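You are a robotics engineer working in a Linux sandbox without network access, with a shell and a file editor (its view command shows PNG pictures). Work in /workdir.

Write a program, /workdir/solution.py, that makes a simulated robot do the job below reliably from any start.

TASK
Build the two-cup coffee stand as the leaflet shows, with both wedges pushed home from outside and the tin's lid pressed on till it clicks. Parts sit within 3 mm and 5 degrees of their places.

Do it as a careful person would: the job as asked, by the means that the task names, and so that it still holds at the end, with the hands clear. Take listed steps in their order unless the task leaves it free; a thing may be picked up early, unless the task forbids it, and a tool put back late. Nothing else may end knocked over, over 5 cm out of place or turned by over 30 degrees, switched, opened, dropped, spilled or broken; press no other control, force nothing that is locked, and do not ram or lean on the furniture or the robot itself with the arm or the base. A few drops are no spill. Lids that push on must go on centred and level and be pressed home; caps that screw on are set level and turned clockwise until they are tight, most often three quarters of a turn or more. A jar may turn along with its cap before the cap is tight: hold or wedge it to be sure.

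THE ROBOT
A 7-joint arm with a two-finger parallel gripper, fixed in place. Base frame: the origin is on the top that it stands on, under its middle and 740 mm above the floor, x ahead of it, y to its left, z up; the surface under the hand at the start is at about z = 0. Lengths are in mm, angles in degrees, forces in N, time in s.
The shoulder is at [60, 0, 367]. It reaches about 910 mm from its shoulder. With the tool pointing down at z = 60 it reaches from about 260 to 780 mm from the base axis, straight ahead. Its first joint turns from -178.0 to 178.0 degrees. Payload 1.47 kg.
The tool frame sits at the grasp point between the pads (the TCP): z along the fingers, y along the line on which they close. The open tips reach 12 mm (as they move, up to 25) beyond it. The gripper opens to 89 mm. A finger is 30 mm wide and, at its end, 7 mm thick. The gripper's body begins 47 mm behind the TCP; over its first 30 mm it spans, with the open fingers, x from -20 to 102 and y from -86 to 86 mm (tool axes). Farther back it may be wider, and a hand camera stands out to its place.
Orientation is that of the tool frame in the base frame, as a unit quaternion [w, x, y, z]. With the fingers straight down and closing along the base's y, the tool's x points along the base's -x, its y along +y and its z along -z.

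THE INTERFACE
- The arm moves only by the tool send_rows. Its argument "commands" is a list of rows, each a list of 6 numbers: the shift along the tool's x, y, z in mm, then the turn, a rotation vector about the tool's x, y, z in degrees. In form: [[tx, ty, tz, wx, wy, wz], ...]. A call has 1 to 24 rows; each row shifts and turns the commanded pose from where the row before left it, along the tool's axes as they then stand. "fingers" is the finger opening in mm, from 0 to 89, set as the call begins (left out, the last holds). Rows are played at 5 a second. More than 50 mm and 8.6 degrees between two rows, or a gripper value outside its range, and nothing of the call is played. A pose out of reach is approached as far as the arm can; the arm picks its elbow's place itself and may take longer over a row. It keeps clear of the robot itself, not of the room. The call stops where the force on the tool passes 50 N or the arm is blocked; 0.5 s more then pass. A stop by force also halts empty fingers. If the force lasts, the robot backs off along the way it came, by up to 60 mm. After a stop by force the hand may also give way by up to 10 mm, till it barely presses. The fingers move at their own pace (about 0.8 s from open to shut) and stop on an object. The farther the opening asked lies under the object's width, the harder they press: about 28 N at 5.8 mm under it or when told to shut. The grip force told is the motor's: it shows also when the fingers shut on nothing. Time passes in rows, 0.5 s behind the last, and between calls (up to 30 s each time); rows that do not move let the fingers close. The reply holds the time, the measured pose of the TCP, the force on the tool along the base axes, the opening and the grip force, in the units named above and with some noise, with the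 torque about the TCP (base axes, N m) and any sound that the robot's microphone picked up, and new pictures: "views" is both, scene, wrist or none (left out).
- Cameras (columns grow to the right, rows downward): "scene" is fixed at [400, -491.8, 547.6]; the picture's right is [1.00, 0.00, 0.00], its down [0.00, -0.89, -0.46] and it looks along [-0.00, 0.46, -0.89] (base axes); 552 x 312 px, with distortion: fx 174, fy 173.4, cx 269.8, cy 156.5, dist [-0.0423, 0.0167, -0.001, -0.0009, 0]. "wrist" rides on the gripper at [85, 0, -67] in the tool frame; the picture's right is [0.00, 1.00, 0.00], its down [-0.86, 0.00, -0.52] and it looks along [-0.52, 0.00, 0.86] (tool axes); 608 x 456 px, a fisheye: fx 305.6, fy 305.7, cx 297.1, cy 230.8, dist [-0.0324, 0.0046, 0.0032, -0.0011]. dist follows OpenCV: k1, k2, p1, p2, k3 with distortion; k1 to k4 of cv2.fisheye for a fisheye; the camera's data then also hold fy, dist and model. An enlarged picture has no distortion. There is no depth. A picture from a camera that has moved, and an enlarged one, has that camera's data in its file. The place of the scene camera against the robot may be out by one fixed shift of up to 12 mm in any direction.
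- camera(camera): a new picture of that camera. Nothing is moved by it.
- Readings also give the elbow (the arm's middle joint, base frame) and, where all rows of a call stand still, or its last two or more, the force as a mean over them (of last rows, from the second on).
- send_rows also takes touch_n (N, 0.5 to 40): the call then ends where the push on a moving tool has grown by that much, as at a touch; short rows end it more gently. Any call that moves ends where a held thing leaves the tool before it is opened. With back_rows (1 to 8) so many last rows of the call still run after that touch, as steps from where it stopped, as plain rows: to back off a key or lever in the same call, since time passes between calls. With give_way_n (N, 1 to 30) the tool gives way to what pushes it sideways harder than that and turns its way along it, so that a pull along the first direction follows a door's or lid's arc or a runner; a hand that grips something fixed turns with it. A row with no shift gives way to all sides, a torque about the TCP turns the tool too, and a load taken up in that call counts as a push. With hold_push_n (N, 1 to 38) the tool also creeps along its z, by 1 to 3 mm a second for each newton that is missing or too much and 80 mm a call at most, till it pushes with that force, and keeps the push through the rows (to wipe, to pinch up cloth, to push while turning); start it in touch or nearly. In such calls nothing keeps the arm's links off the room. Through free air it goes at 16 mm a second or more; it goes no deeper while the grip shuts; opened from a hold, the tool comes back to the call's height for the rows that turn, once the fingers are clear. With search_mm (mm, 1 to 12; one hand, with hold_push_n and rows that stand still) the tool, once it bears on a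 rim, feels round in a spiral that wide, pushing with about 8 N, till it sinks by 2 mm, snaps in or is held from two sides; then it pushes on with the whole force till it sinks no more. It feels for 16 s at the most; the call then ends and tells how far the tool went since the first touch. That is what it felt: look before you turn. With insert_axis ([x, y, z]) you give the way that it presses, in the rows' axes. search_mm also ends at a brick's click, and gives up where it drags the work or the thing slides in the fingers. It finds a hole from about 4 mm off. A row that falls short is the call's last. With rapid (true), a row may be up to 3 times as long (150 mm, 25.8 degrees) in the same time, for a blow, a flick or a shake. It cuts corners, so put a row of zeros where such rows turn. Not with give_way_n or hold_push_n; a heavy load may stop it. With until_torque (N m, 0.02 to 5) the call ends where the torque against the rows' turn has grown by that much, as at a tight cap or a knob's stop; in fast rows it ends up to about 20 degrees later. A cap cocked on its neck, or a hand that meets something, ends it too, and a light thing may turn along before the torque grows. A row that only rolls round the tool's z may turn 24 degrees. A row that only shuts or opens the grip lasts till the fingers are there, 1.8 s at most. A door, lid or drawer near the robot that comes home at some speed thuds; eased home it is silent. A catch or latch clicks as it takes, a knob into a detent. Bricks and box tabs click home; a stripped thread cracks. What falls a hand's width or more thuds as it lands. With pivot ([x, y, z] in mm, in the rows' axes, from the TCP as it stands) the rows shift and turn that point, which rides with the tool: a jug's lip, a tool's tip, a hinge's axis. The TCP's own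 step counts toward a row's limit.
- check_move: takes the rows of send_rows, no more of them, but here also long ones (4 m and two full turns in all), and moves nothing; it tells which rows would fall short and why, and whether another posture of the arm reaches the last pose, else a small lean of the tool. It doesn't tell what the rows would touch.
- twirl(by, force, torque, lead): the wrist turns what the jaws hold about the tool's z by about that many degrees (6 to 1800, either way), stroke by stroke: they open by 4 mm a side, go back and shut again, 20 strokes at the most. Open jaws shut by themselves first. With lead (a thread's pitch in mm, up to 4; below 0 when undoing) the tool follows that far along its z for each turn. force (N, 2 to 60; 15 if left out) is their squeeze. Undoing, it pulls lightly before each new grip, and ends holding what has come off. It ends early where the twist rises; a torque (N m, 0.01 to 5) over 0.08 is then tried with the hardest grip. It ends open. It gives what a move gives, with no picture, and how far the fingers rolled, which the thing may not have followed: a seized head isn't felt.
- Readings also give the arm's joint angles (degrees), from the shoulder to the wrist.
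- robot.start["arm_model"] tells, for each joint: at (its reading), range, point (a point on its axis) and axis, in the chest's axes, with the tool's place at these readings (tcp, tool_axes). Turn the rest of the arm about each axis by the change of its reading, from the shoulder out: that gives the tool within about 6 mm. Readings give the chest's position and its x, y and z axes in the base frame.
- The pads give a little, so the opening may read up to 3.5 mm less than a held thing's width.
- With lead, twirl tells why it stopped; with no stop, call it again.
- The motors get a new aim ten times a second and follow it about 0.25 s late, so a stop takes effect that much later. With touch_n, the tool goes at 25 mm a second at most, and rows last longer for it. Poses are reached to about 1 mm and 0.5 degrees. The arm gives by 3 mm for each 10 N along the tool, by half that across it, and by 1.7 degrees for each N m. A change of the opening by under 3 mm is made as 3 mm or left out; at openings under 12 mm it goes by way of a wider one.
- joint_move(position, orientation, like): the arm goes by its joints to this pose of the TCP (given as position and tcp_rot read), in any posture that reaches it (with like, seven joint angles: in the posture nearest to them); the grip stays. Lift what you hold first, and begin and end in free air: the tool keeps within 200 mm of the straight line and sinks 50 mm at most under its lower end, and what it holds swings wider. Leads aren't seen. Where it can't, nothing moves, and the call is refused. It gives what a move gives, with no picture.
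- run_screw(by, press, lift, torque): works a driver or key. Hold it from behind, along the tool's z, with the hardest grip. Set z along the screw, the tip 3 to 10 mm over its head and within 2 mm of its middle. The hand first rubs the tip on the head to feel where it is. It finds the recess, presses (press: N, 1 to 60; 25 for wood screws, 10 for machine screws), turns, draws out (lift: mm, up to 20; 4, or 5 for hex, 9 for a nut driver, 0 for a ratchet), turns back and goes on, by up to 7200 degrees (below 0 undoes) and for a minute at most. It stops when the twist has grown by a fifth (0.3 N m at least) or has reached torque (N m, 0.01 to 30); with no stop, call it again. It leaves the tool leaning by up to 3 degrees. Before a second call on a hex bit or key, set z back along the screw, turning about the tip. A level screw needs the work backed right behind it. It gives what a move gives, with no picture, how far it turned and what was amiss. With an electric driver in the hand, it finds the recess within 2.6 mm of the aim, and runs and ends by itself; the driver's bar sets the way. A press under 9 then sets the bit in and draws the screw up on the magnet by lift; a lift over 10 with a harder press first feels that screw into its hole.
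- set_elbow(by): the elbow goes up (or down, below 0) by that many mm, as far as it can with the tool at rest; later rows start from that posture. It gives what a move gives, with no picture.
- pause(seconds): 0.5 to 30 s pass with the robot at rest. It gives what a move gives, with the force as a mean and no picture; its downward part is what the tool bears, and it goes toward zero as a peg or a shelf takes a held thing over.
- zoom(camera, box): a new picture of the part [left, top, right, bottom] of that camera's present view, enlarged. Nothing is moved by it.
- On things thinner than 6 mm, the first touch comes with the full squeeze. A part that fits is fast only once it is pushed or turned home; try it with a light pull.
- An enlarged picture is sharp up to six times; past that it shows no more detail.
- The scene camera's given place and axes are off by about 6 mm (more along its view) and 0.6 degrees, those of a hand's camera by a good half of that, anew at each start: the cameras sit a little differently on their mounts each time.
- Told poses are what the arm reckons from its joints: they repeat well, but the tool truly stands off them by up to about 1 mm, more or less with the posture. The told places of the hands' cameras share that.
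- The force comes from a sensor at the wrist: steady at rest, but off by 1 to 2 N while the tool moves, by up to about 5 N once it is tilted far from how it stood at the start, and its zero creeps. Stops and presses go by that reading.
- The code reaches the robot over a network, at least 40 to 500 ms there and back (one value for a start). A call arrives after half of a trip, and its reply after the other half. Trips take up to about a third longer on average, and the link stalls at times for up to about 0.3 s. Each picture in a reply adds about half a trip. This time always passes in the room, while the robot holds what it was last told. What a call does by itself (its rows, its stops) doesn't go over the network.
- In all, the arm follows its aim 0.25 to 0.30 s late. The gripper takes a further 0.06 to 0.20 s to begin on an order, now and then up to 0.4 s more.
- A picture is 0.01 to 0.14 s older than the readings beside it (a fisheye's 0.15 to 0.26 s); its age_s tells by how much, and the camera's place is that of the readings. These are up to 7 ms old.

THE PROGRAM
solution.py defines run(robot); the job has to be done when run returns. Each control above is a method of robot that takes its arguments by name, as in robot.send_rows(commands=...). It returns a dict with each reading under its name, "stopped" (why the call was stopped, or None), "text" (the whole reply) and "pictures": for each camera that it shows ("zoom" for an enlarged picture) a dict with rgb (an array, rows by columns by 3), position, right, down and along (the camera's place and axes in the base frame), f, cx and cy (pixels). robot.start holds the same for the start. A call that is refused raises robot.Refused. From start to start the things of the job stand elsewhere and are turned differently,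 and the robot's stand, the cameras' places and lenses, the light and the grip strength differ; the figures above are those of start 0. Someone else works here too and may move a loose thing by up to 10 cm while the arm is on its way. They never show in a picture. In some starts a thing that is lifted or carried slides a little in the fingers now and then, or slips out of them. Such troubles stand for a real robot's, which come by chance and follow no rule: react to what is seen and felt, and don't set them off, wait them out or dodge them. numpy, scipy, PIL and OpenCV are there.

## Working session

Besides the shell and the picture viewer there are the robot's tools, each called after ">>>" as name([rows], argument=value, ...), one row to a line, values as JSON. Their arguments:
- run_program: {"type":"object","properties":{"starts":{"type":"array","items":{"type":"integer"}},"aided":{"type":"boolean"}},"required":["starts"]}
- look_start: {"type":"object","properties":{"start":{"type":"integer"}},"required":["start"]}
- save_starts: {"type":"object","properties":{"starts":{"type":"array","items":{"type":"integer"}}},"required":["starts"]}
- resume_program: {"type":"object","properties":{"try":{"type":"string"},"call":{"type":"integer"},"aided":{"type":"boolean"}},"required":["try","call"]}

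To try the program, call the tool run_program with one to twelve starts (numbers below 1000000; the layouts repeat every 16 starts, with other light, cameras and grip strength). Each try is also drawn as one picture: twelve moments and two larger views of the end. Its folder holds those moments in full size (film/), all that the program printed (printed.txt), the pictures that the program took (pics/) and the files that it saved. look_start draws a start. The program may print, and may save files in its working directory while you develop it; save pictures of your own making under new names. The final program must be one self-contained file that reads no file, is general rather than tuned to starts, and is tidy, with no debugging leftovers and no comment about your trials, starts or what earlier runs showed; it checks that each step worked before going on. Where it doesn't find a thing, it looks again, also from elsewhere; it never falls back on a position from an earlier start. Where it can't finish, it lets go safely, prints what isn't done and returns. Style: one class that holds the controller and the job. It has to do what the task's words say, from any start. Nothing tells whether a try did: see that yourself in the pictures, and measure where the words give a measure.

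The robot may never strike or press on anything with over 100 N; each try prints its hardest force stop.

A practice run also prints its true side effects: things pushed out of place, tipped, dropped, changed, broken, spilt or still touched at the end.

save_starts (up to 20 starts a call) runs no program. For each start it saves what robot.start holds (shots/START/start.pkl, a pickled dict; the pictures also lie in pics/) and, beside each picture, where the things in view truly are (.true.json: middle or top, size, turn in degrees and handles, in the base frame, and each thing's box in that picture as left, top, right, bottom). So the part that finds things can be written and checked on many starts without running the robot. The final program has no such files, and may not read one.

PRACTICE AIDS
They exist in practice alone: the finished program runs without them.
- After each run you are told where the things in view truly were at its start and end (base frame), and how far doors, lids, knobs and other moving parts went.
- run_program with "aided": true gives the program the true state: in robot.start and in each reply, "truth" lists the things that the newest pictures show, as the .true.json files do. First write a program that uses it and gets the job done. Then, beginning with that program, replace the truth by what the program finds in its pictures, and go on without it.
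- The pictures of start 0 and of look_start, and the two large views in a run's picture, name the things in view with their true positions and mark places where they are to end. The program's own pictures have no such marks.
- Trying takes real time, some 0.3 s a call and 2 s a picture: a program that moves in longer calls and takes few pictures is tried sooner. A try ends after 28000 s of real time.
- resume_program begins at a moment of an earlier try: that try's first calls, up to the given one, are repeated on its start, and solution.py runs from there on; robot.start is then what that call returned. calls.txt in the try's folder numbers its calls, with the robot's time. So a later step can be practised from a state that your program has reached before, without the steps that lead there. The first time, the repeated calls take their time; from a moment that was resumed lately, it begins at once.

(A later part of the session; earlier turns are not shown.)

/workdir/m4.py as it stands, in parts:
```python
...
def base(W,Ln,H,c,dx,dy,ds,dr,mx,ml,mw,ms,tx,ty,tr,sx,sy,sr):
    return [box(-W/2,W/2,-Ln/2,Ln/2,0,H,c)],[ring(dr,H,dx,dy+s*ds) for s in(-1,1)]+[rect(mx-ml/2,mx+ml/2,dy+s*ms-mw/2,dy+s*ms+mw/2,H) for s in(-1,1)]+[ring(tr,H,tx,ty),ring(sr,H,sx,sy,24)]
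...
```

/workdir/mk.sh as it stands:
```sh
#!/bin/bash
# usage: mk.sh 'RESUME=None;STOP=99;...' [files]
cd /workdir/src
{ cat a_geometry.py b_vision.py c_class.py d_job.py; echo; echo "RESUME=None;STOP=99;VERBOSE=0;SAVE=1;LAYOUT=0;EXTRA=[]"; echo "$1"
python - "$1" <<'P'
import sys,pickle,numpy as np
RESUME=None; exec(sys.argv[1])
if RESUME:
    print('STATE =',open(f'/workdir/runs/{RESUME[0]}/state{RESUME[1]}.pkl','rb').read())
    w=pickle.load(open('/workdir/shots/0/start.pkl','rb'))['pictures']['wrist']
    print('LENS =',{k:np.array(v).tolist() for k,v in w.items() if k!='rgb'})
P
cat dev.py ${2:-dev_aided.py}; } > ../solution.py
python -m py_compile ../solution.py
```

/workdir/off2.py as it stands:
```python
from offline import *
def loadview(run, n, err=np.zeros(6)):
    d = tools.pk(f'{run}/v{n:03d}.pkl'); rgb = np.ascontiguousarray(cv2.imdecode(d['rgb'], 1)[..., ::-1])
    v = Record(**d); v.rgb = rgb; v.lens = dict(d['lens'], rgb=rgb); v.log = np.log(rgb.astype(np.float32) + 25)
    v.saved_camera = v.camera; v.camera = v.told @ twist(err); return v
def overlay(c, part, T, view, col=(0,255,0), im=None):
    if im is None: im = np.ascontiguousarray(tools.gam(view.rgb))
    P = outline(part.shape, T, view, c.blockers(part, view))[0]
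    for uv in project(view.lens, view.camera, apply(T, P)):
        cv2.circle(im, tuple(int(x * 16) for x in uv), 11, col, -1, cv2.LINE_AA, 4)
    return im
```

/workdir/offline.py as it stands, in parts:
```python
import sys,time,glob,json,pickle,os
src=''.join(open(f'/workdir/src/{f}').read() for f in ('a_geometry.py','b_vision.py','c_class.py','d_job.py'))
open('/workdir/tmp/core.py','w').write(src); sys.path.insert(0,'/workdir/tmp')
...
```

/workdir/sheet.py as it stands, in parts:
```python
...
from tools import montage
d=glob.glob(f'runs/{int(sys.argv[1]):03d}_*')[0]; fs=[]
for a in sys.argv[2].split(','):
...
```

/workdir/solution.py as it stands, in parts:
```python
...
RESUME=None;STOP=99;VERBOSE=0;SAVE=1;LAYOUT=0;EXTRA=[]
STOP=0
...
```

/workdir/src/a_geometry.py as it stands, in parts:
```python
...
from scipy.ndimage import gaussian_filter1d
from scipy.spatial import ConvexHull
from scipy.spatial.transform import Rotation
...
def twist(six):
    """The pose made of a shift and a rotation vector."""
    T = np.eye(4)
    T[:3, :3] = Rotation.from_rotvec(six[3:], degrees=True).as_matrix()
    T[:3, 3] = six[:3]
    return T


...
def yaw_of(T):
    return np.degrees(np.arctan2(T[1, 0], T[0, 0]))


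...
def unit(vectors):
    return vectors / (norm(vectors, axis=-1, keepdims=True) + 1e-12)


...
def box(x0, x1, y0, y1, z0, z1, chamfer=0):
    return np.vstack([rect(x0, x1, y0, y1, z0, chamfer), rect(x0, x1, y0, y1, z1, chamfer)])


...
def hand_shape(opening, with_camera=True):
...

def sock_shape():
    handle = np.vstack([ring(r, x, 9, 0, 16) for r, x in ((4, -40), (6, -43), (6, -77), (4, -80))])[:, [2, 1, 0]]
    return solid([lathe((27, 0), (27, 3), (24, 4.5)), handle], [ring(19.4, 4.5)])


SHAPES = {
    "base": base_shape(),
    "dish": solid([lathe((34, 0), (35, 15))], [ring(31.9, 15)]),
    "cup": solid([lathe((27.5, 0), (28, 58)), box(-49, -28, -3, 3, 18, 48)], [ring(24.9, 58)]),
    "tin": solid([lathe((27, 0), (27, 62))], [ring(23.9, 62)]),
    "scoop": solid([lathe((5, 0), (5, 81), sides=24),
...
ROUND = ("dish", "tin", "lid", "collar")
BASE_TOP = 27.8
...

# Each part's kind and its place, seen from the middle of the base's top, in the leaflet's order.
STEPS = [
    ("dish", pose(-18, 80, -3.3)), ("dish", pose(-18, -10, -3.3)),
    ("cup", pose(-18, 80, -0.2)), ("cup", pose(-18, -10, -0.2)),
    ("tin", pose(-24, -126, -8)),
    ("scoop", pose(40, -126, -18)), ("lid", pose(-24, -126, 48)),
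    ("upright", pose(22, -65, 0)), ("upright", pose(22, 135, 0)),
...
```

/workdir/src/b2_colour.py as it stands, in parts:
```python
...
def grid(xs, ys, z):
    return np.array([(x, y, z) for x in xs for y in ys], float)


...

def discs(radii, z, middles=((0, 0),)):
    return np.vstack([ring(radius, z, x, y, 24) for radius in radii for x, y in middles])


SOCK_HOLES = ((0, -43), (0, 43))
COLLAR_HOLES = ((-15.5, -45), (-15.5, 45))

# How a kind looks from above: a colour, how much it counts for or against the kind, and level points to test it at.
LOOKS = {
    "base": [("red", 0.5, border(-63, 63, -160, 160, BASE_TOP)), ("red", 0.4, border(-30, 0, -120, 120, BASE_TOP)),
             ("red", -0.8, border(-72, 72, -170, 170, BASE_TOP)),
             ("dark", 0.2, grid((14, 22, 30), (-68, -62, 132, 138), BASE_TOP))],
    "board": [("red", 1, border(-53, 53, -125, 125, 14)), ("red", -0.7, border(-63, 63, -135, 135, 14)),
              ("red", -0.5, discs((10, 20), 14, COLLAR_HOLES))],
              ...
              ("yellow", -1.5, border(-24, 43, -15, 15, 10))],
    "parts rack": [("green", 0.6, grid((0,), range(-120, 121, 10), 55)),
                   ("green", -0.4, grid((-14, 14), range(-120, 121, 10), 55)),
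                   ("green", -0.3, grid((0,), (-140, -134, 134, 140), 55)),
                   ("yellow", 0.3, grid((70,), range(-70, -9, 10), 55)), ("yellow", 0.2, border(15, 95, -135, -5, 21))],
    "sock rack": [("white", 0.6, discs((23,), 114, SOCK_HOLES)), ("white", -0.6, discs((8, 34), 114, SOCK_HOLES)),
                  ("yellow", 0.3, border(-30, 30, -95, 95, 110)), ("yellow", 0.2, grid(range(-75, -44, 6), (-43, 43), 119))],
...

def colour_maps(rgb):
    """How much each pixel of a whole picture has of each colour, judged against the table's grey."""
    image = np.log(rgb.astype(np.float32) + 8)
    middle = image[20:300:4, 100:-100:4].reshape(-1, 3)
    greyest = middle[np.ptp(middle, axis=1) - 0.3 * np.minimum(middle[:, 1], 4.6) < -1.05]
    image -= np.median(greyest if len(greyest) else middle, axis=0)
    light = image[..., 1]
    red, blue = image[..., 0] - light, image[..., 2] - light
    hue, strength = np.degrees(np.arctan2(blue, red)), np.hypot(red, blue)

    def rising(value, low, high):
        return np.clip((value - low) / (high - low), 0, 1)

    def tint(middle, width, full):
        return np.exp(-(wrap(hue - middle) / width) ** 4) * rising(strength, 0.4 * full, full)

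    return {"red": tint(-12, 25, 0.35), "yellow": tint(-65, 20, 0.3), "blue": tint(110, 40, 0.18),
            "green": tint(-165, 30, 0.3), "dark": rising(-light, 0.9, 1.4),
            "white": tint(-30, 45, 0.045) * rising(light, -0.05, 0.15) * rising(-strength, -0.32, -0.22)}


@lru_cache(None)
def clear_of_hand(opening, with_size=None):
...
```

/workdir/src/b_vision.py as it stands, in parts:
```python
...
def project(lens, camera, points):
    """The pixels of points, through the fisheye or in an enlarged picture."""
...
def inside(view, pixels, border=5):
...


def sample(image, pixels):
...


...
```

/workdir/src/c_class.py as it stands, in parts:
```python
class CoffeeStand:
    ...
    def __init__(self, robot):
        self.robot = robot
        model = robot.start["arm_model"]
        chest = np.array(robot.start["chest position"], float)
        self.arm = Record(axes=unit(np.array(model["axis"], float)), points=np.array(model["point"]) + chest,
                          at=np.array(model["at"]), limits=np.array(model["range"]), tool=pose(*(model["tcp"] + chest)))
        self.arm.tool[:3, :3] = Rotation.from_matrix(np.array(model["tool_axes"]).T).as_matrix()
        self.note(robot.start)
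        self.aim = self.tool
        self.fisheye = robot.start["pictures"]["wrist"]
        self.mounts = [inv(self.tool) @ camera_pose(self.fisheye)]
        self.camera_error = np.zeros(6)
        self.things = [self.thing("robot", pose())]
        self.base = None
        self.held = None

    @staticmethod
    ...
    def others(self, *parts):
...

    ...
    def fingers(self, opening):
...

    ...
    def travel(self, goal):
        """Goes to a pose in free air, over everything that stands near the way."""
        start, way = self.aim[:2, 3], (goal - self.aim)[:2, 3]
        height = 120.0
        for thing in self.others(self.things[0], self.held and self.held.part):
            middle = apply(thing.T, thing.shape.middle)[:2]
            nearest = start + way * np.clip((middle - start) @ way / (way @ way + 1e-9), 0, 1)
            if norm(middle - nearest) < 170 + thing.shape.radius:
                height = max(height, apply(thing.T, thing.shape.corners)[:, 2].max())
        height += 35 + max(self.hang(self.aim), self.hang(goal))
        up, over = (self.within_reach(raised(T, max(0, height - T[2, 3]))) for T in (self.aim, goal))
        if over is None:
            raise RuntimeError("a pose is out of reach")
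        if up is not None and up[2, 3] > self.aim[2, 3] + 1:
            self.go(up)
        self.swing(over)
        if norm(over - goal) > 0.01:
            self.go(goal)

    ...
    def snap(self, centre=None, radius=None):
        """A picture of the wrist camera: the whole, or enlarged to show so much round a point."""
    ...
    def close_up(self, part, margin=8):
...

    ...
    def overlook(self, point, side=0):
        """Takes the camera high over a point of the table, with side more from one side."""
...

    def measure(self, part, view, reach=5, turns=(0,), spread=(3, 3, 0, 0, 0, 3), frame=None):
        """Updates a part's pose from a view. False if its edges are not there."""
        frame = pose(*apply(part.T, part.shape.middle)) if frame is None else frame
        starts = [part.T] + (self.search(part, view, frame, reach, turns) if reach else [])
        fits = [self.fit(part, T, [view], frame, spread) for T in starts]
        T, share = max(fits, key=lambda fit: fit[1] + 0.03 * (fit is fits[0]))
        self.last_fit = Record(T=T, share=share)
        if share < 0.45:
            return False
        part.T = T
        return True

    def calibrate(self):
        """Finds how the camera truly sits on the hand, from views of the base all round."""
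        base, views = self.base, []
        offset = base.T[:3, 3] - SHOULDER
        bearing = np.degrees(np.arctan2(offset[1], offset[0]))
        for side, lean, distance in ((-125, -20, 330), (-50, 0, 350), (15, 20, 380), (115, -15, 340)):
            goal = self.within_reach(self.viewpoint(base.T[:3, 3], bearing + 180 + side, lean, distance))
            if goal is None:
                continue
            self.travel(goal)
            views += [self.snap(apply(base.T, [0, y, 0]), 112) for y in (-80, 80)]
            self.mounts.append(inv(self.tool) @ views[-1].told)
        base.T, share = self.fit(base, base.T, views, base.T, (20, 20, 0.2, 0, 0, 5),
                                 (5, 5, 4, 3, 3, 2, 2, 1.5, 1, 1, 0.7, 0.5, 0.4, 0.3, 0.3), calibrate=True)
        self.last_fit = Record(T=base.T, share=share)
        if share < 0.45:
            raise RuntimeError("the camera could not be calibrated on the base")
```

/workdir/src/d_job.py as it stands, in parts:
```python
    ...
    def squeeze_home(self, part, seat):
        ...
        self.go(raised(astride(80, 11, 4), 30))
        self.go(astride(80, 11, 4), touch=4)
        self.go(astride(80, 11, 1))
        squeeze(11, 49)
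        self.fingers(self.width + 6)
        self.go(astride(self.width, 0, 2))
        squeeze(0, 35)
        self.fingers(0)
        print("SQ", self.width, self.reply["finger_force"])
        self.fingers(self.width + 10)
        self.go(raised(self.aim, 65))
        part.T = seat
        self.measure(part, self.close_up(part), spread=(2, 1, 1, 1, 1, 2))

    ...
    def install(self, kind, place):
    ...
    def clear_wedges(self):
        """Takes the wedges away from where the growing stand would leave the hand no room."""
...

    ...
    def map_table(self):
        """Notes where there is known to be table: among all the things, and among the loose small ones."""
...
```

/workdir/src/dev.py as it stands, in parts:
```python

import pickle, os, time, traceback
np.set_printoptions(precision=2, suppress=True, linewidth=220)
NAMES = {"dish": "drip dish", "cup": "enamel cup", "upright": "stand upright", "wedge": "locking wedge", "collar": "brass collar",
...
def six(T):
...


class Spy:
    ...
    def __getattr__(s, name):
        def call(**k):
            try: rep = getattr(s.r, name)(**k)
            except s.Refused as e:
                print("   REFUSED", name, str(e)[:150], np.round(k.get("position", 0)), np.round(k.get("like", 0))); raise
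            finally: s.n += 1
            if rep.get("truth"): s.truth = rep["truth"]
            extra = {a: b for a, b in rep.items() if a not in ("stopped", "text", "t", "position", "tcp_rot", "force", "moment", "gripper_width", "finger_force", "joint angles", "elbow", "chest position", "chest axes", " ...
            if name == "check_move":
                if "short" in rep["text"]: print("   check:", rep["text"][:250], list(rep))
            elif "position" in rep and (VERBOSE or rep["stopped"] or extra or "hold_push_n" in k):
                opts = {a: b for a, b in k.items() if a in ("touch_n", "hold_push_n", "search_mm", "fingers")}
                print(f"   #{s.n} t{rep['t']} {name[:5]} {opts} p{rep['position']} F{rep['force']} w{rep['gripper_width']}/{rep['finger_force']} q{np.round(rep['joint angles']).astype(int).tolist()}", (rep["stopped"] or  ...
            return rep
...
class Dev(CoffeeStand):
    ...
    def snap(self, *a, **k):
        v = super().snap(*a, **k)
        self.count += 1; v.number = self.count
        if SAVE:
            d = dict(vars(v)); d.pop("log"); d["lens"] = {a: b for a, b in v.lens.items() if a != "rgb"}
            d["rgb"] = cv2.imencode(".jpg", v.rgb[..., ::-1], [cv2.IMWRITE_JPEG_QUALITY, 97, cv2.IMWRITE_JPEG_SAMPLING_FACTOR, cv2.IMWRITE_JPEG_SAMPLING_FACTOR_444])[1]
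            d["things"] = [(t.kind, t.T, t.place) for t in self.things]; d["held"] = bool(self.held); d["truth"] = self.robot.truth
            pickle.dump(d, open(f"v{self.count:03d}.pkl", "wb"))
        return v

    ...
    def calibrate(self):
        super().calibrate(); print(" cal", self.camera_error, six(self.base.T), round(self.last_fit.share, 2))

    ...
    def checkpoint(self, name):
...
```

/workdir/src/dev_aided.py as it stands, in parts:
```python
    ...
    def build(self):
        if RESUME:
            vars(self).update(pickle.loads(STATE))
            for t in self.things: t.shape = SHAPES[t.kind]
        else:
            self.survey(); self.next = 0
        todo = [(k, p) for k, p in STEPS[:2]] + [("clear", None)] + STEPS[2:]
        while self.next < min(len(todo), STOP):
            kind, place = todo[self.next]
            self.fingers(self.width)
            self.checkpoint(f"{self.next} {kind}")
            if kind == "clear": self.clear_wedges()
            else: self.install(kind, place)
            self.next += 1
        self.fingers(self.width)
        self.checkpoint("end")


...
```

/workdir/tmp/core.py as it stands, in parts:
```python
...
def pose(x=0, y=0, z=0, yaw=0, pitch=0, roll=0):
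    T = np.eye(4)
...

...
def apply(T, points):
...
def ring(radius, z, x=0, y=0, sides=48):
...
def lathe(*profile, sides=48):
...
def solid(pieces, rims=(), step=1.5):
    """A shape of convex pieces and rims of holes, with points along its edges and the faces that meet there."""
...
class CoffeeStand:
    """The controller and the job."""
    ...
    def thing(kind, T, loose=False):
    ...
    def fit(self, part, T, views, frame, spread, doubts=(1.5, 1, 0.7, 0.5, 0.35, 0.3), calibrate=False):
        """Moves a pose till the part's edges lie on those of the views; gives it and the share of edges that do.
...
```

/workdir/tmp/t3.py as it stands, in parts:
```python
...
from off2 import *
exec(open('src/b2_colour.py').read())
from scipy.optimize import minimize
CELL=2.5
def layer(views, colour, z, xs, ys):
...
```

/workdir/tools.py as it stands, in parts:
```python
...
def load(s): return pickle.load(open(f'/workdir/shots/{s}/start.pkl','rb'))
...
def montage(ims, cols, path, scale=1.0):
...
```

View /workdir/tmp/a.png

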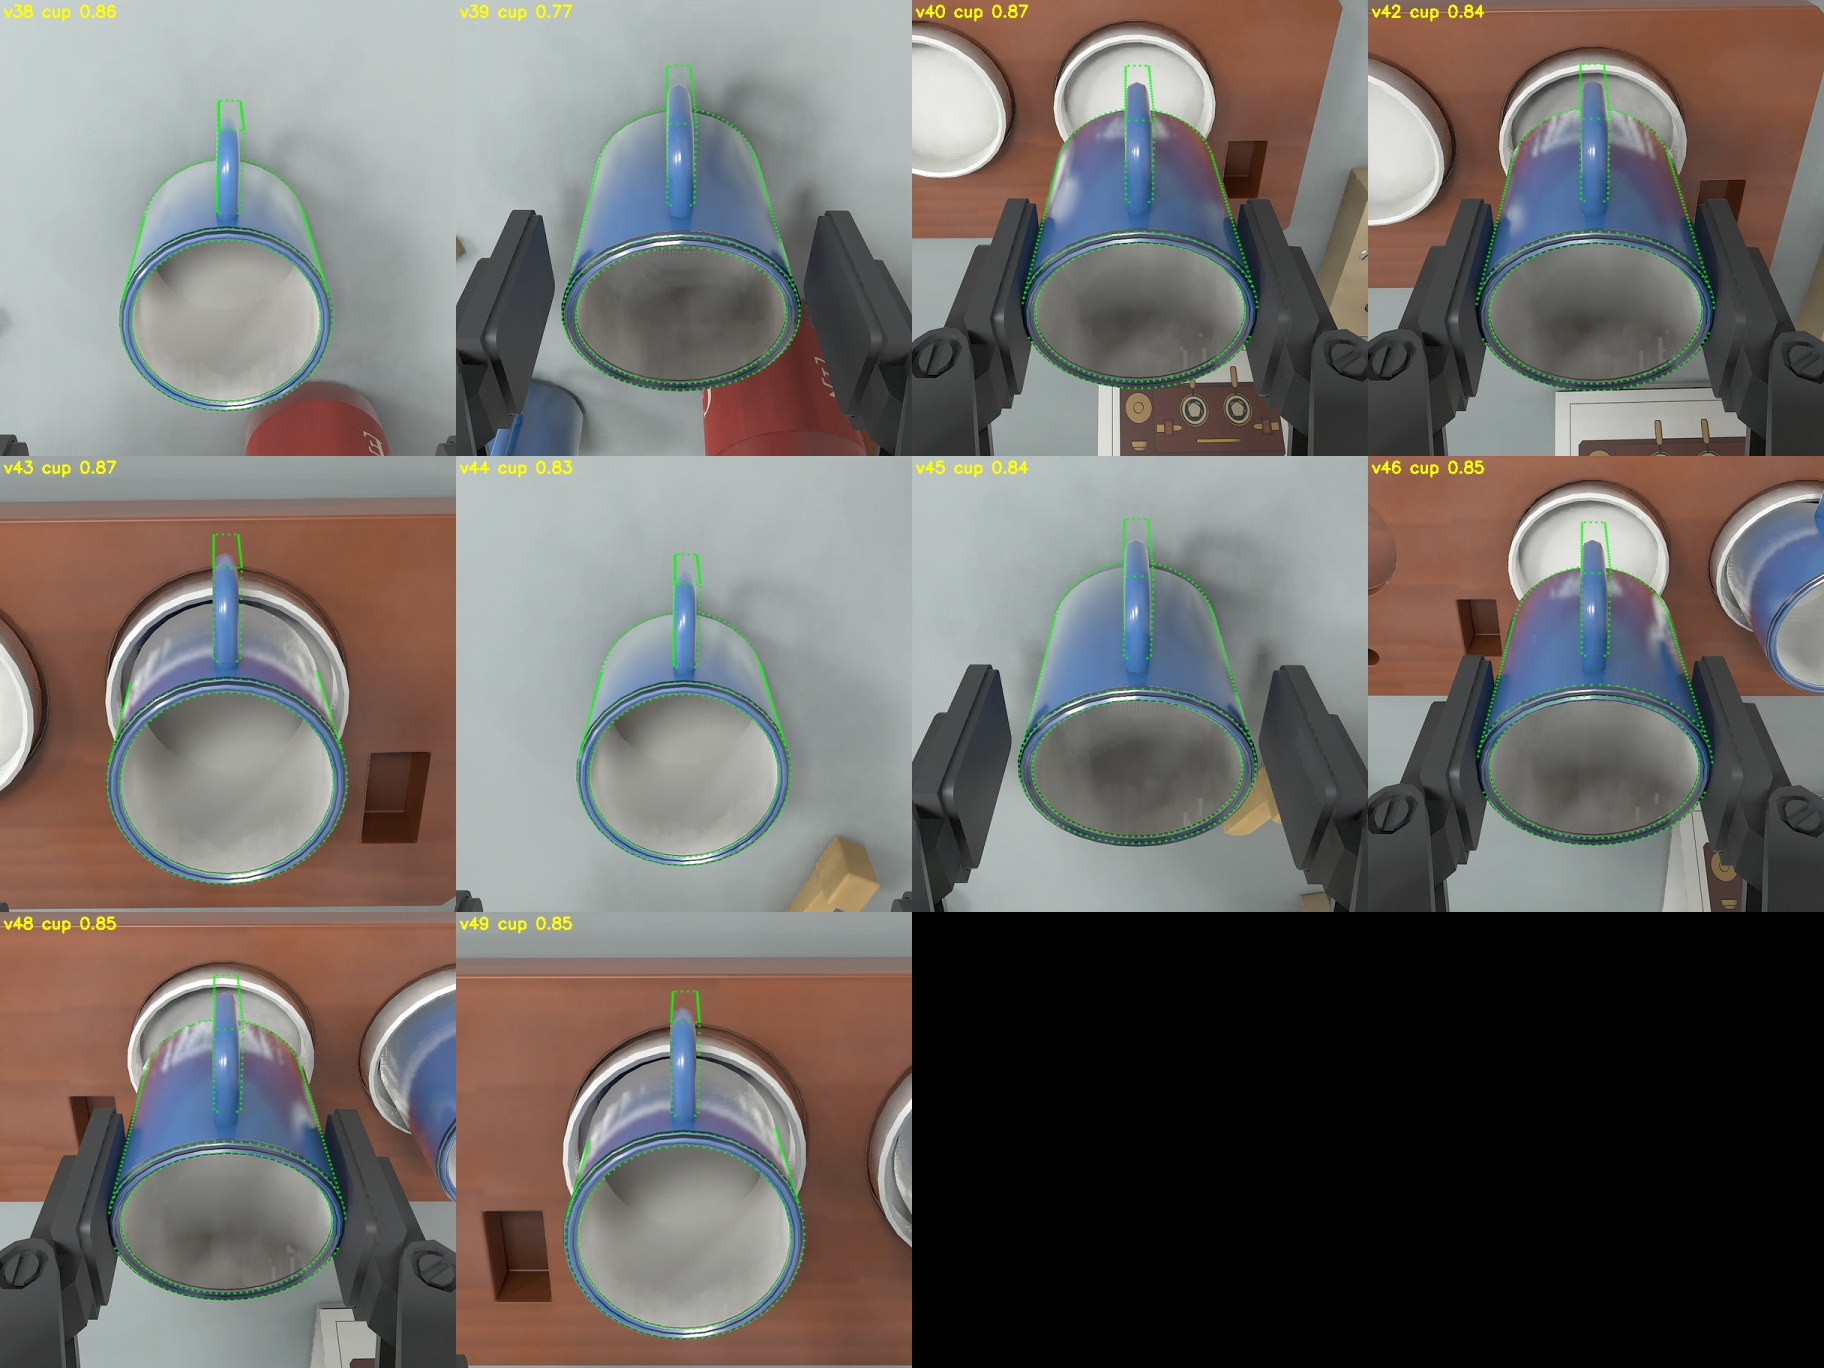

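```bash
cd /workdir && cat > tmp/t5.py <<'E'
import sys; sys.path.insert(0,'/workdir')
from off2 import *
def cup(zc,rz,rx,r):
    handle=np.vstack([apply(pose(-27-rx*np.sin(a),0,zc+rz*np.cos(a),pitch=90-np.degrees(a)),ring(r,0,sides=12)) for a in np.linspace(0.1,np.pi-0.1,13)])
    return solid([lathe((27.5,0),(28,58)),handle],[ring(24.9,58)])
run='runs/011_start0'; c=CoffeeStand(Record(start=tools.load(0))); D=[]
for n in (38,39,40,42,43,44,45,46,48,49):
    v=loadview(run,n); v.camera=v.saved_camera; D.append((v,tools.pk(f'{run}/f{n:03d}cup.pkl')['T']))
def ev(p,show=False):
    part=c.thing('cup',None); part.shape=cup(*p); out=[]; ims=[]
    for v,T in D:
        T,s=c.fit(part,T,[v],T,(1,1,.3,.3,.3,2),(0.7,0.5,0.35,0.3)); out.append(s)
        if show: ims.append(overlay(c,part,T,v)[:400,150:450])
    if show: tools.montage(ims,5,'tmp/a.png',1.2)
    return np.mean(out)
res=sorted([(ev(p),p) for p in [(zc,rz,rx,r) for zc in (30,32,34) for rz in (15,17) for rx in (18,19) for r in (2.5,2.8)]])[::-1]
print(res[:6]); ev(res[0][1],True)
E
python tmp/t5.py
```

```text
[(np.float64(0.9353339711812094), (32, 15, 18, 2.5)), (np.float64(0.9348659089595983), (34, 17, 18, 2.8)), (np.float64(0.9343024947726037), (34, 17, 18, 2.5)), (np.float64(0.9341295554873037), (30, 17, 18, 2.5)), (np.float64(0.9337048170183696), (34, 17, 19, 2.5)), (np.float64(0.9326452833735205), (32, 15, 18, 2.8))]
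```

View /workdir/tmp/a.png

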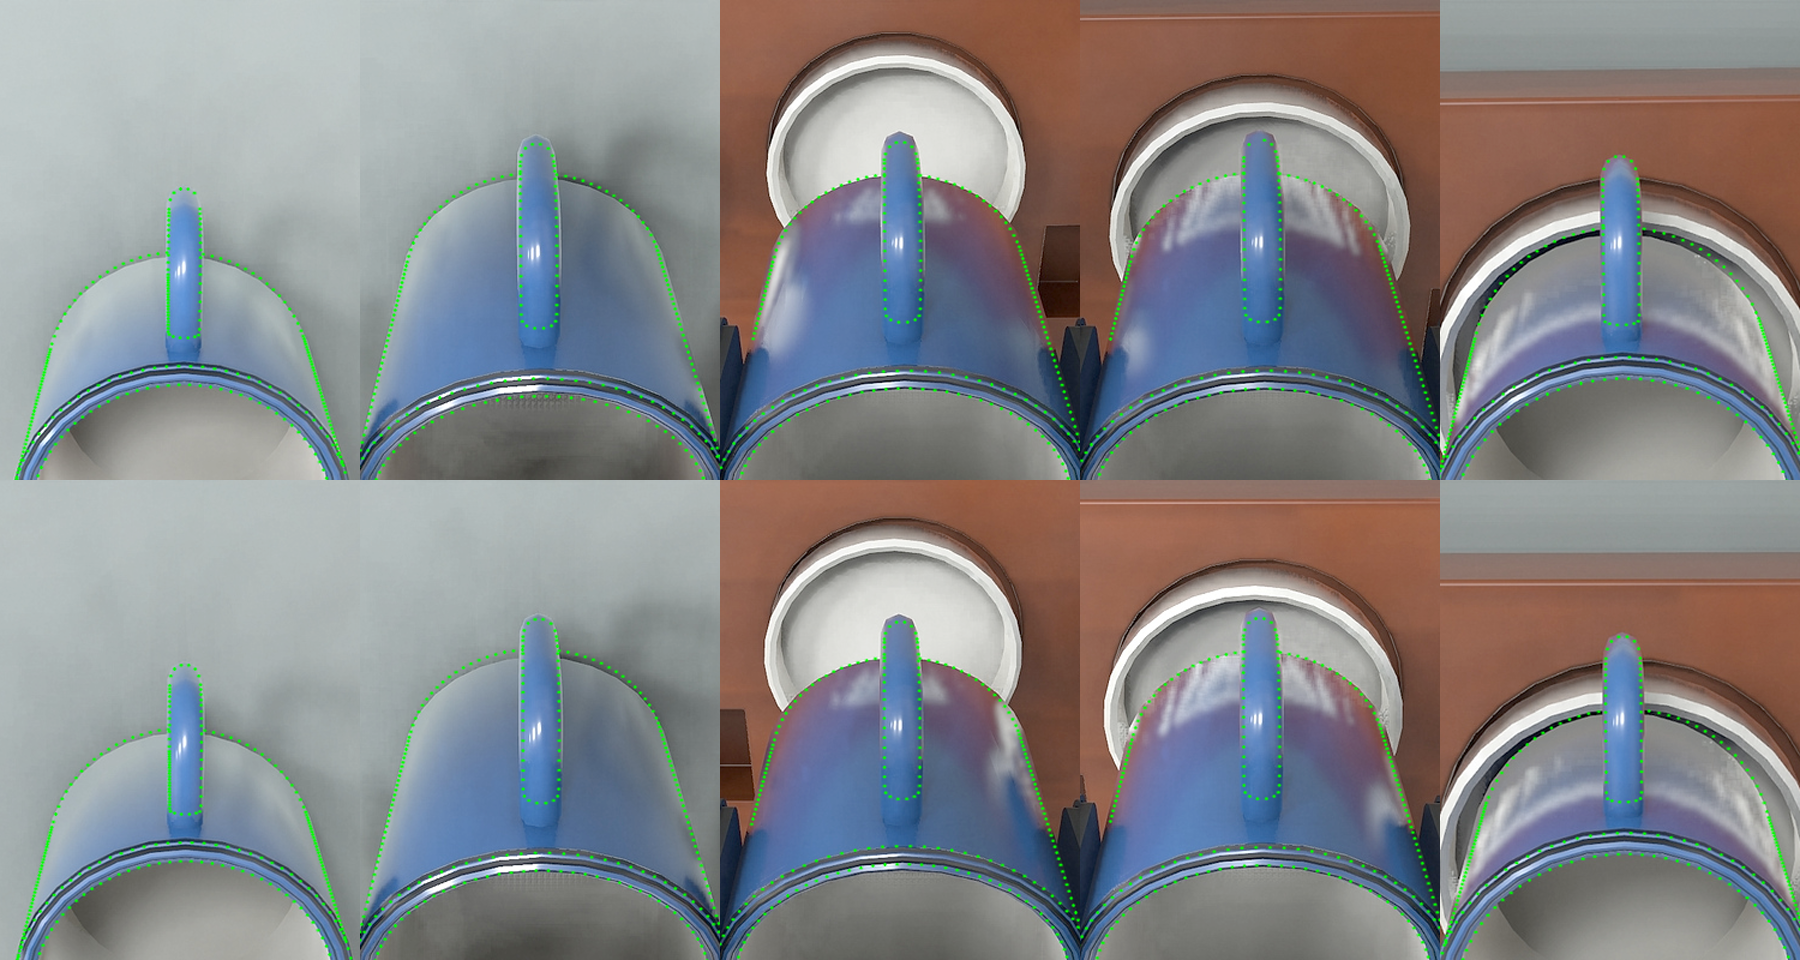

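```bash
cd /workdir && python - <<'P'
import re
def sub(path, old, new, count=1):
    s=open(path).read(); assert s.count(old)>=1, (path, old); open(path,'w').write(s.replace(old,new) if count==0 else s.replace(old,new,count))
A='src/a_geometry.py'
sub(A,'''def sock_shape():''','''def cup_shape():
    handle = [apply(pose(-27 - 19 * np.sin(a), 0, 33 + 17 * np.cos(a), pitch=90 - np.degrees(a)), ring(2.9, 0, sides=12))
              for a in np.linspace(0.1, np.pi - 0.1, 13)]
    return solid([lathe((27.5, 0), (28, 58)), np.vstack(handle)], [ring(24.9, 58)])


def sock_shape():''')
sub(A,'''solid([lathe((27.5, 0), (28, 58)), box(-49, -28, -3, 3, 18, 48)], [ring(24.9, 58)]),''','cup_shape(),')
sub(A,'from scipy.spatial import ConvexHull','from scipy.optimize import minimize\nfrom scipy.spatial import ConvexHull')
sub(A,'''# Each part's kind and its place''','''# What else stands in the rack that holds the rail, seen from the rail.
RACKED = [("parts rack", pose()), ("scoop", pose(70, -112, -7)), ("crest", pose(70, -40, 12.5)),
          ("upright", pose(65, 35, 10.5)), ("upright", pose(65, 100, 10.5))]

# Each part's kind and its place''')

B='src/b2_colour.py'
s=open(B).read()
s=s[:s.index('@lru_cache(None)')]
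s=s.replace('''def discs(radii, z, middles=((0, 0),)):
    return np.vstack([ring(radius, z, x, y, 24) for radius in radii for x, y in middles])


SOCK_HOLES = ((0, -43), (0, 43))
COLLAR_HOLES = ((-15.5, -45), (-15.5, 45))

''','''def discs(radii, z, middles=((0, 0),)):
    return np.vstack([ring(radius, z, x, y, 24) for radius in radii for x, y in middles])


CELL = 2.5
CELLS = np.stack(np.meshgrid(np.arange(-150, 750, CELL), np.arange(-900, 700, CELL), indexing="ij"), -1)
RESTS_AT = {"base": BASE_TOP, "rail": 12, "sock": 110}

''').replace('COLLAR_HOLES','((-15.5, -45), (-15.5, 45))').replace('"parts rack": [','"rail": [')
s=s.replace('''                   ("green", -0.4''','''             ("green", -0.4''').replace('''                   ("green", -0.3''','''             ("green", -0.3''').replace('''                   ("yellow", 0.3, grid((70''','''             ("yellow", 0.3, grid((70''')
s=s[:s.index('    "sock rack": [')]+'''    "sock": [("white", 0.7, discs((23,), 114)), ("white", -0.7, discs((8, 34), 114)),
             ("yellow", 0.3, grid(range(-75, -44, 6), (0,), 119)), ("yellow", -0.3, grid((-75, -65, -55), (-14, 14), 119))],
}
'''+s[s.index('\n\ndef colour_maps'):]
s+='''def open_pixels(view, things):
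    """Where a whole picture shows neither the hand nor one of the things."""
    def paint_out(shape, T):
        for piece in shape.pieces:
            pixels = project(view.lens, view.camera, apply(T, piece))
            cv2.fillConvexPoly(mask, cv2.convexHull(pixels.round().astype(np.int32)), 0)

    mask = np.zeros(view.rgb.shape[:2], np.float32)
    cv2.circle(mask, (round(view.lens["cx"]), round(view.lens["cy"])), round(0.96 * view.lens["f"]), 1, -1)
    paint_out(hand_shape(round(view.width), False), view.tool)
    mask = cv2.erode(mask, np.ones((15, 15)))
    for thing in things:
        paint_out(thing.shape, thing.T)
    return mask


def colour_layer(views, masks, colour, z):
    """How much of a colour the views show at a height over each cell of the table; steep views count most."""
    points, total, weights = np.dstack([CELLS, np.full(CELLS.shape[:2], z)]), 0, 0
    for view, mask in zip(views, masks):
        pixels = project(view.lens, view.camera, points)
        weight = sample(mask, pixels) * inside(view, pixels, 2) * unit(view.camera[:3, 3] - points)[..., 2] ** 6
        total, weights = total + weight * sample(view.colours[colour], pixels), weights + weight
    return (total / (weights + 0.01)).astype(np.float32)


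def likely_poses(kind, views, known):
    """Where whole pictures show the colours of a kind, apart from the known things; the likeliest pose first."""
    masks = [open_pixels(view, known) for view in views]
    looks = [(colour_layer(views, masks, colour, points[0, 2]), weight, points) for colour, weight, points in LOOKS[kind]]
    half = int(max(norm(points[:, :2], axis=1).max() for _, _, points in looks) / CELL) + 1

    def score_map(yaw):
        scores = 0
        for layer, weight, points in looks:
            kernel = np.zeros((2 * half + 1, 2 * half + 1), np.float32)
            cells = np.round(apply(pose(yaw=yaw), points)[:, :2] / CELL).astype(int) + half
            np.add.at(kernel, tuple(cells.T), weight / len(points))
            scores = scores + cv2.filter2D(layer, -1, kernel, borderType=cv2.BORDER_CONSTANT)
        return scores

    def misfit(place):
        T = pose(*(place[:2] - CELLS[0, 0]), yaw=place[2])
        return -sum(weight * sample(layer, apply(T, points)[None, :, 1::-1] / CELL).mean() for layer, weight, points in looks)

    best, yaws = np.zeros((2, *CELLS.shape[:2]))
    for yaw in (0,) if kind in ROUND else range(0, 360, 6 if half > 40 else 12):
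        scores = score_map(yaw)
        yaws[scores > best] = yaw
        best = np.maximum(best, scores)
    for _ in range(4):
        cell = np.unravel_index(best.argmax(), best.shape)
        if best[cell] < 0.45:
            return
        place = np.r_[CELLS[cell], yaws[cell]]
        best[norm(CELLS - place[:2], axis=2) < 0.7 * CELL * half] = 0
        place = minimize(misfit, place, method="Nelder-Mead",
                         options={"initial_simplex": place + 2 * np.eye(4, 3, -1), "xatol": 0.2, "fatol": 1e-3}).x
        yield pose(*place[:2], RESTS_AT.get(kind, 0), place[2])
'''
open(B,'w').write(s)

C='src/c_class.py'
sub(C,'''        self.base = None
''','''        self.base = None
        self.clutter = 260
''')
sub(C,'height = 120.0','height = self.clutter')
sub(C,'''spread=(3, 3, 0, 0, 0, 3), frame=None):''','''spread=(3, 3, 0, 0, 0, 3), frame=None, least=0.45):''')
sub(C,'''        if share < 0.45:
            return False''','''        if share < least:
            return False''')
s=open(C).read()
s=s[:s.index('        base.T, share = self.fit(base, base.T, views')]+'''        best = Record(share=0, T=base.T, error=np.zeros(6))
        for start in (pose(), pose(), pose(4, 4), pose(-4, -4), pose(4, -4), pose(-4, 4)):
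            T, share = self.fit(base, best.T @ start, views, best.T, (20, 20, 0.2, 0, 0, 5),
                                (5, 5, 4, 3, 3, 2, 2, 1.5, 1, 1, 0.7, 0.5, 0.4, 0.3, 0.3), calibrate=True)
            if share > best.share + 0.01:
                best = Record(share=share, T=pose(*T[:2, 3], BASE_TOP, yaw_of(T)), error=self.camera_error)
        self.last_fit = best
        base.T, self.camera_error = best.T, best.error * (best.share > 0.6)
        return best.share > 0.6

    # ------------------------------------------------------------ finding

    def scan(self, points, side=0):
        """Whole pictures from over these points of the table."""
        views = []
        self.fingers(89)
        for point in points:
            self.overlook(np.r_[point, 0], side)
            views.append(self.snap())
            views[-1].colours = colour_maps(views[-1].rgb)
        return views

    def confirm(self, part, side=0):
        """Looks from above whether a part is about where it is thought to be, and measures it."""
        if part is self.base and len(self.mounts) == 1:
            return self.calibrate()
        self.overlook(apply(part.T, part.shape.middle), side)
        turns = {"wedge": (0, 8, -8, 16, -16, 180, 172, 188, 164, 196), "cup": (0, 6, -6)}.get(part.kind, (0, 1.5, -1.5))
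        return self.measure(part, self.close_up(part, 22), reach=12, turns=turns[:1] if part.kind in ROUND else turns,
                            least=0.6)

    def locate(self, part, views):
        """Finds a part in whole pictures by its colours, and makes sure of it by its edges."""
        was = part.T
        for view in views:
            view.camera = view.told @ twist(self.camera_error)
        for part.T in likely_poses(part.kind, views, self.others(part)[1:]):
            if self.confirm(part):
                return True
        part.T = was
        return False

    def find(self, part, views):
        """Finds a part in the views, or else all over the table from other sides."""
        if not (self.locate(part, views) or any(self.locate(part, self.scan(SCAN, side)) for side in (60, -60))):
            raise RuntimeError(f"the {part.kind} is nowhere to be seen")

    def find_again(self, part):
        """Finds a part that does not show where it was."""
        last = part.T[:2, 3]
        for side in (0, 60, -60):
            if part.kind in LOOKS and self.locate(part, self.scan([last], side)) or self.confirm(part, side):
                return
        if part.kind not in LOOKS:
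            raise RuntimeError(f"the {part.kind} is nowhere to be seen")
        self.find(part, self.scan(SCAN))

    def survey(self):
        """Finds the base, the two racks with what they hold, and the loose parts."""
        def discover(kind):
            part = self.thing(kind, pose(z=-1000), loose=kind not in RESTS_AT)
            self.things.append(part)
            self.base = self.base or part
            self.find(part, views)
            return part.T

        views = self.scan(SCAN)
        discover("base")
        rail = discover("rail")
        self.things += [self.thing(kind, rail @ place) for kind, place in RACKED]
        one, other = discover("sock")[:3, 3], discover("sock")[:3, 3]
        self.things.append(self.thing("sock rack", pose(*(one + other) / 2, np.degrees(np.arctan2(*(one - other)[1::-1])) + 90)))
        self.clutter = 120
        for kind in ("board", "lid", "tin", "cup", "cup", "dish", "dish", "collar", "collar", "wedge", "wedge"):
            discover(kind)
        self.map_table()
'''
open(C,'w').write(s)
sub(A,'''# What else stands in the rack''','''# The points of the table over which the camera looks for things.
SCAN = [(270, y) for y in (150, -100, -350, -600)]

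# What else stands in the rack''')
sub('src/d_job.py','''        print("SQ", self.width, self.reply["finger_force"])\n''','')
P
sed -i 's/a_geometry.py b_vision.py c_class.py/a_geometry.py b_vision.py b2_colour.py c_class.py/; s/${2:-dev_aided.py}/${2:-dev_run.py}/' mk.sh
sed -i "s/'b_vision.py',/'b_vision.py','b2_colour.py',/" offline.py
python - <<'P'
s=open('/workdir/src/dev.py').read()
s=s.replace('import pickle, os, time, traceback\n','''import pickle, os, time, traceback, builtins
LOG = open("log.txt", "w", buffering=1)
def print(*a, **k): builtins.print(*a, file=LOG)
''')
s=s.replace('''        super().calibrate(); print(" cal", self.camera_error, six(self.base.T), round(self.last_fit.share, 2))''','''        was = six(self.base.T); ok = super().calibrate(); print(" cal", self.camera_error, six(self.base.T), round(self.last_fit.share, 2), "from", was); return ok''')
s=s.replace('''d = dict(vars(v)); d.pop("log");''','''d = dict(vars(v)); d.pop("log"); d.pop("colours", 0);''')
s=s.replace('''            if rep.get("truth"): s.truth = rep["truth"]''','''            if rep.get("truth"): s.truth = rep["truth"]''')
open('/workdir/src/dev.py','w').write(s)
P
cat > src/dev_run.py <<'E'

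    def find_again(self, part):
        print("FIND AGAIN", part.kind, six(part.T)); super().find_again(part); print("FOUND", six(part.T))

    def build(self):
        if RESUME:
            vars(self).update(pickle.loads(STATE))
            for t in self.things: t.shape = SHAPES[t.kind]
        else:
            self.survey(); self.next = 0
            for t in self.things[1:]: print("  thing", t.kind, np.r_[apply(t.T, t.shape.middle), yaw_of(t.T)].round(1))
        todo = [(k, p) for k, p in STEPS[:2]] + [("clear", None)] + STEPS[2:]
        while self.next < min(len(todo), STOP):
            kind, place = todo[self.next]
            self.fingers(self.width)
            self.checkpoint(f"{self.next} {kind}")
            if kind == "clear": self.clear_wedges()
            else: self.install(kind, place)
            self.next += 1
        self.fingers(self.width)
        self.checkpoint("end")


def run(robot):
    spy = Spy(robot)
    if RESUME:
        spy.start = dict(robot.start, pictures={"wrist": dict(LENS, rgb=np.zeros((456, 608, 3), np.uint8))})
    d = Dev(spy)
    try: d.build()
    except Exception as e:
        print(traceback.format_exc()); builtins.print("FAILED at", getattr(d, "next", None), spy.n, repr(e)[:150])
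E
cat > log.sh <<'E'
#!/bin/bash
# log.sh RUN START [width]
cut -c1-${3:-200} /workdir/runs/$(printf %03d $1)_start$2/log.txt | sed 's/stopped in row \([0-9]*\): the force on the tool changed by as much as was asked; th\?/TOUCH\1/'
E
sed -i "s/d=glob.glob(f'runs\/{int(sys.argv\[1\]):03d}_\*')\[0\]/r,st=sys.argv[1].split(':'); d=f'runs\/{int(r):03d}_start{st}'/" sheet.py; head -4 sheet.py
./mk.sh 'STOP=0'
```

```text
import sys,glob,cv2
from tools import montage
r,st=sys.argv[1].split(':'); d=f'runs/{int(r):03d}_start{st}'; fs=[]
for a in sys.argv[2].split(','):
```

>>> run_program(starts=[13,14,15])

```text
start 13: the program ran to its end; ended at 135 s after 93 calls; force stops 0; side effects: none; picture: runs/026_start13/film.png
truly, at the start (base frame, mm): drip dish middle [320.0, -499.0, 8.0], turned -95.0 degrees; enamel cup middle [223.0, -474.0, 29.0], turned -101.0 degrees; stand upright middle [440.0, 195.0, 116.0], turned -90.0 degrees; locking wedge middle [177.0, -135.0, 12.0], turned -83.0 degrees; brass collar middle [109.0, -639.0, 11.0], turned -112.0 degrees; flannel coffee sock middle [433.0, -542.0, 72.0], turned -90.0 degrees; drip dish middle [290.0, -591.0, 8.0], turned -95.0 degrees; enamel cup middle [108.0, -494.0, 29.0], turned -117.0 degrees; stand upright middle [440.0, 130.0, 116.0], turned -90.0 degrees; locking wedge middle [146.0, -215.0, 12.0], turned 93.0 degrees; brass collar middle [204.0, -707.0, 11.0], turned -73.0 degrees; flannel coffee sock middle [433.0, -628.0, 72.0], turned -90.0 degrees; name rail middle [375.0, 95.0, 36.0], turned -90.0 degrees; stand top board middle [216.0, 112.0, 7.0], turned -98.0 degrees; painted crest middle [445.0, 55.0, 42.0], turned -90.0 degrees; wooden coffee scoop middle [448.0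, -17.0, 62.0], turned -90.0 degrees
truly, at the end (base frame, mm): drip dish middle [320.0, -499.0, 8.0], turned -95.0 degrees; enamel cup middle [223.0, -474.0, 29.0], turned -101.0 degrees; stand upright middle [440.0, 195.0, 116.0], turned -90.0 degrees; locking wedge middle [177.0, -135.0, 12.0], turned -83.0 degrees; brass collar middle [109.0, -639.0, 11.0], turned -112.0 degrees; flannel coffee sock middle [433.0, -542.0, 72.0], turned -90.0 degrees; drip dish middle [290.0, -591.0, 8.0], turned -95.0 degrees; enamel cup middle [108.0, -494.0, 29.0], turned -117.0 degrees; stand upright middle [440.0, 130.0, 116.0], turned -90.0 degrees; locking wedge middle [146.0, -215.0, 12.0], turned 93.0 degrees; brass collar middle [204.0, -707.0, 11.0], turned -73.0 degrees; flannel coffee sock middle [433.0, -628.0, 72.0], turned -90.0 degrees; name rail middle [375.0, 95.0, 36.0], turned -90.0 degrees; stand top board middle [216.0, 112.0, 7.0], turned -98.0 degrees; painted crest middle [445.0, 55.0, 42.0], turned -90.0 degrees; wooden coffee scoop middle [448.0, -17.0, 62.0], turned -90.0 degrees

start 14: the program ran to its end; ended at 121 s after 72 calls; force stops 0; side effects: none; picture: runs/026_start14/film.png
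truly, at the start (base frame, mm): drip dish middle [206.0, -501.0, 8.0], turned -121.0 degrees; enamel cup middle [88.0, -468.0, 29.0], turned -108.0 degrees; stand upright middle [440.0, 195.0, 116.0], turned -90.0 degrees; locking wedge middle [157.0, -159.0, 12.0], turned -91.0 degrees; brass collar middle [188.0, -711.0, 11.0], turned -89.0 degrees; flannel coffee sock middle [433.0, -542.0, 72.0], turned -90.0 degrees; drip dish middle [312.0, -501.0, 8.0], turned -80.0 degrees; enamel cup middle [144.0, -608.0, 29.0], turned -91.0 degrees; stand upright middle [440.0, 130.0, 116.0], turned -90.0 degrees; locking wedge middle [199.0, -165.0, 12.0], turned 60.0 degrees; brass collar middle [337.0, -733.0, 11.0], turned -82.0 degrees; flannel coffee sock middle [433.0, -628.0, 72.0], turned -90.0 degrees; name rail middle [375.0, 95.0, 36.0], turned -90.0 degrees; stand top board middle [221.0, 117.0, 7.0], turned -79.0 degrees; painted crest middle [445.0, 55.0, 42.0], turned -90.0 degrees; wooden coffee scoop middle [448.0, -17.0, 62.0], turned -90.0 degrees
truly, at the end (base frame, mm): drip dish middle [206.0, -501.0, 8.0], turned -121.0 degrees; enamel cup middle [88.0, -468.0, 29.0], turned -108.0 degrees; stand upright middle [440.0, 195.0, 116.0], turned -90.0 degrees; locking wedge middle [157.0, -159.0, 12.0], turned -91.0 degrees; brass collar middle [188.0, -711.0, 11.0], turned -89.0 degrees; flannel coffee sock middle [433.0, -542.0, 72.0], turned -90.0 degrees; drip dish middle [312.0, -501.0, 8.0], turned -80.0 degrees; enamel cup middle [144.0, -608.0, 29.0], turned -91.0 degrees; stand upright middle [440.0, 130.0, 116.0], turned -90.0 degrees; locking wedge middle [199.0, -165.0, 12.0], turned 60.0 degrees; brass collar middle [337.0, -733.0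, 11.0], turned -82.0 degrees; flannel coffee sock middle [433.0, -628.0, 72.0], turned -90.0 degrees; name rail middle [375.0, 95.0, 36.0], turned -90.0 degrees; stand top board middle [221.0, 117.0, 7.0], turned -79.0 degrees; painted crest middle [445.0, 55.0, 42.0], turned -90.0 degrees; wooden coffee scoop middle [448.0, -17.0, 62.0], turned -90.0 degrees

start 15: the program ran to its end; ended at 115 s after 71 calls; force stops 0; side effects: none; picture: runs/026_start15/film.png
truly, at the start (base frame, mm): drip dish middle [321.0, -486.0, 8.0], turned -90.0 degrees; enamel cup middle [79.0, -367.0, 29.0], turned -65.0 degrees; stand upright middle [440.0, 195.0, 116.0], turned -90.0 degrees; locking wedge middle [173.0, -106.0, 12.0], turned -83.0 degrees; brass collar middle [187.0, -724.0, 11.0], turned -121.0 degrees; flannel coffee sock middle [433.0, -542.0, 72.0], turned -90.0 degrees; drip dish middle [322.0, -579.0, 8.0], turned -86.0 degrees; enamel cup middle [94.0, -577.0, 29.0], turned -83.0 degrees; stand upright middle [440.0, 130.0, 116.0], turned -90.0 degrees; locking wedge middle [177.0, -214.0, 12.0], turned 86.0 degrees; brass collar middle [216.0, -617.0, 11.0], turned -63.0 degrees; flannel coffee sock middle [433.0, -628.0, 72.0], turned -90.0 degrees; name rail middle [375.0, 95.0, 36.0], turned -90.0 degrees; stand top board middle [207.0, 125.0, 7.0], turned -88.0 degrees; painted crest middle [445.0, 55.0, 42.0], turned -90.0 degrees; wooden coffee scoop middle [448.0, -17.0, 62.0], turned -90.0 degrees
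truly, at the end (base frame, mm): drip dish middle [321.0, -486.0, 8.0], turned -90.0 degrees; enamel cup middle [79.0, -367.0, 29.0], turned -65.0 degrees; stand upright middle [440.0, 195.0, 116.0], turned -90.0 degrees; locking wedge middle [173.0, -106.0, 12.0], turned -83.0 degrees; brass collar middle [187.0, -724.0, 11.0], turned -121.0 degrees; flannel coffee sock middle [433.0, -542.0, 72.0], turned -90.0 degrees; drip dish middle [322.0, -579.0, 8.0], turned -86.0 degrees; enamel cup middle [94.0, -577.0, 29.0], turned -83.0 degrees; stand upright middle [440.0, 130.0, 116.0], turned -90.0 degrees; locking wedge middle [177.0, -214.0, 12.0], turned 86.0 degrees; brass collar middle [216.0, -617.0, 11.0], turned -63.0 degrees; flannel coffee sock middle [433.0, -628.0, 72.0], turned -90.0 degrees; name rail middle [375.0, 95.0, 36.0], turned -90.0 degrees; stand top board middle [207.0, 125.0, 7.0], turned -88.0 degrees; painted crest middle [445.0, 55.0, 42.0], turned -90.0 degrees; wooden coffee scoop middle [448.0, -17.0, 62.0], turned -90.0 degrees
```

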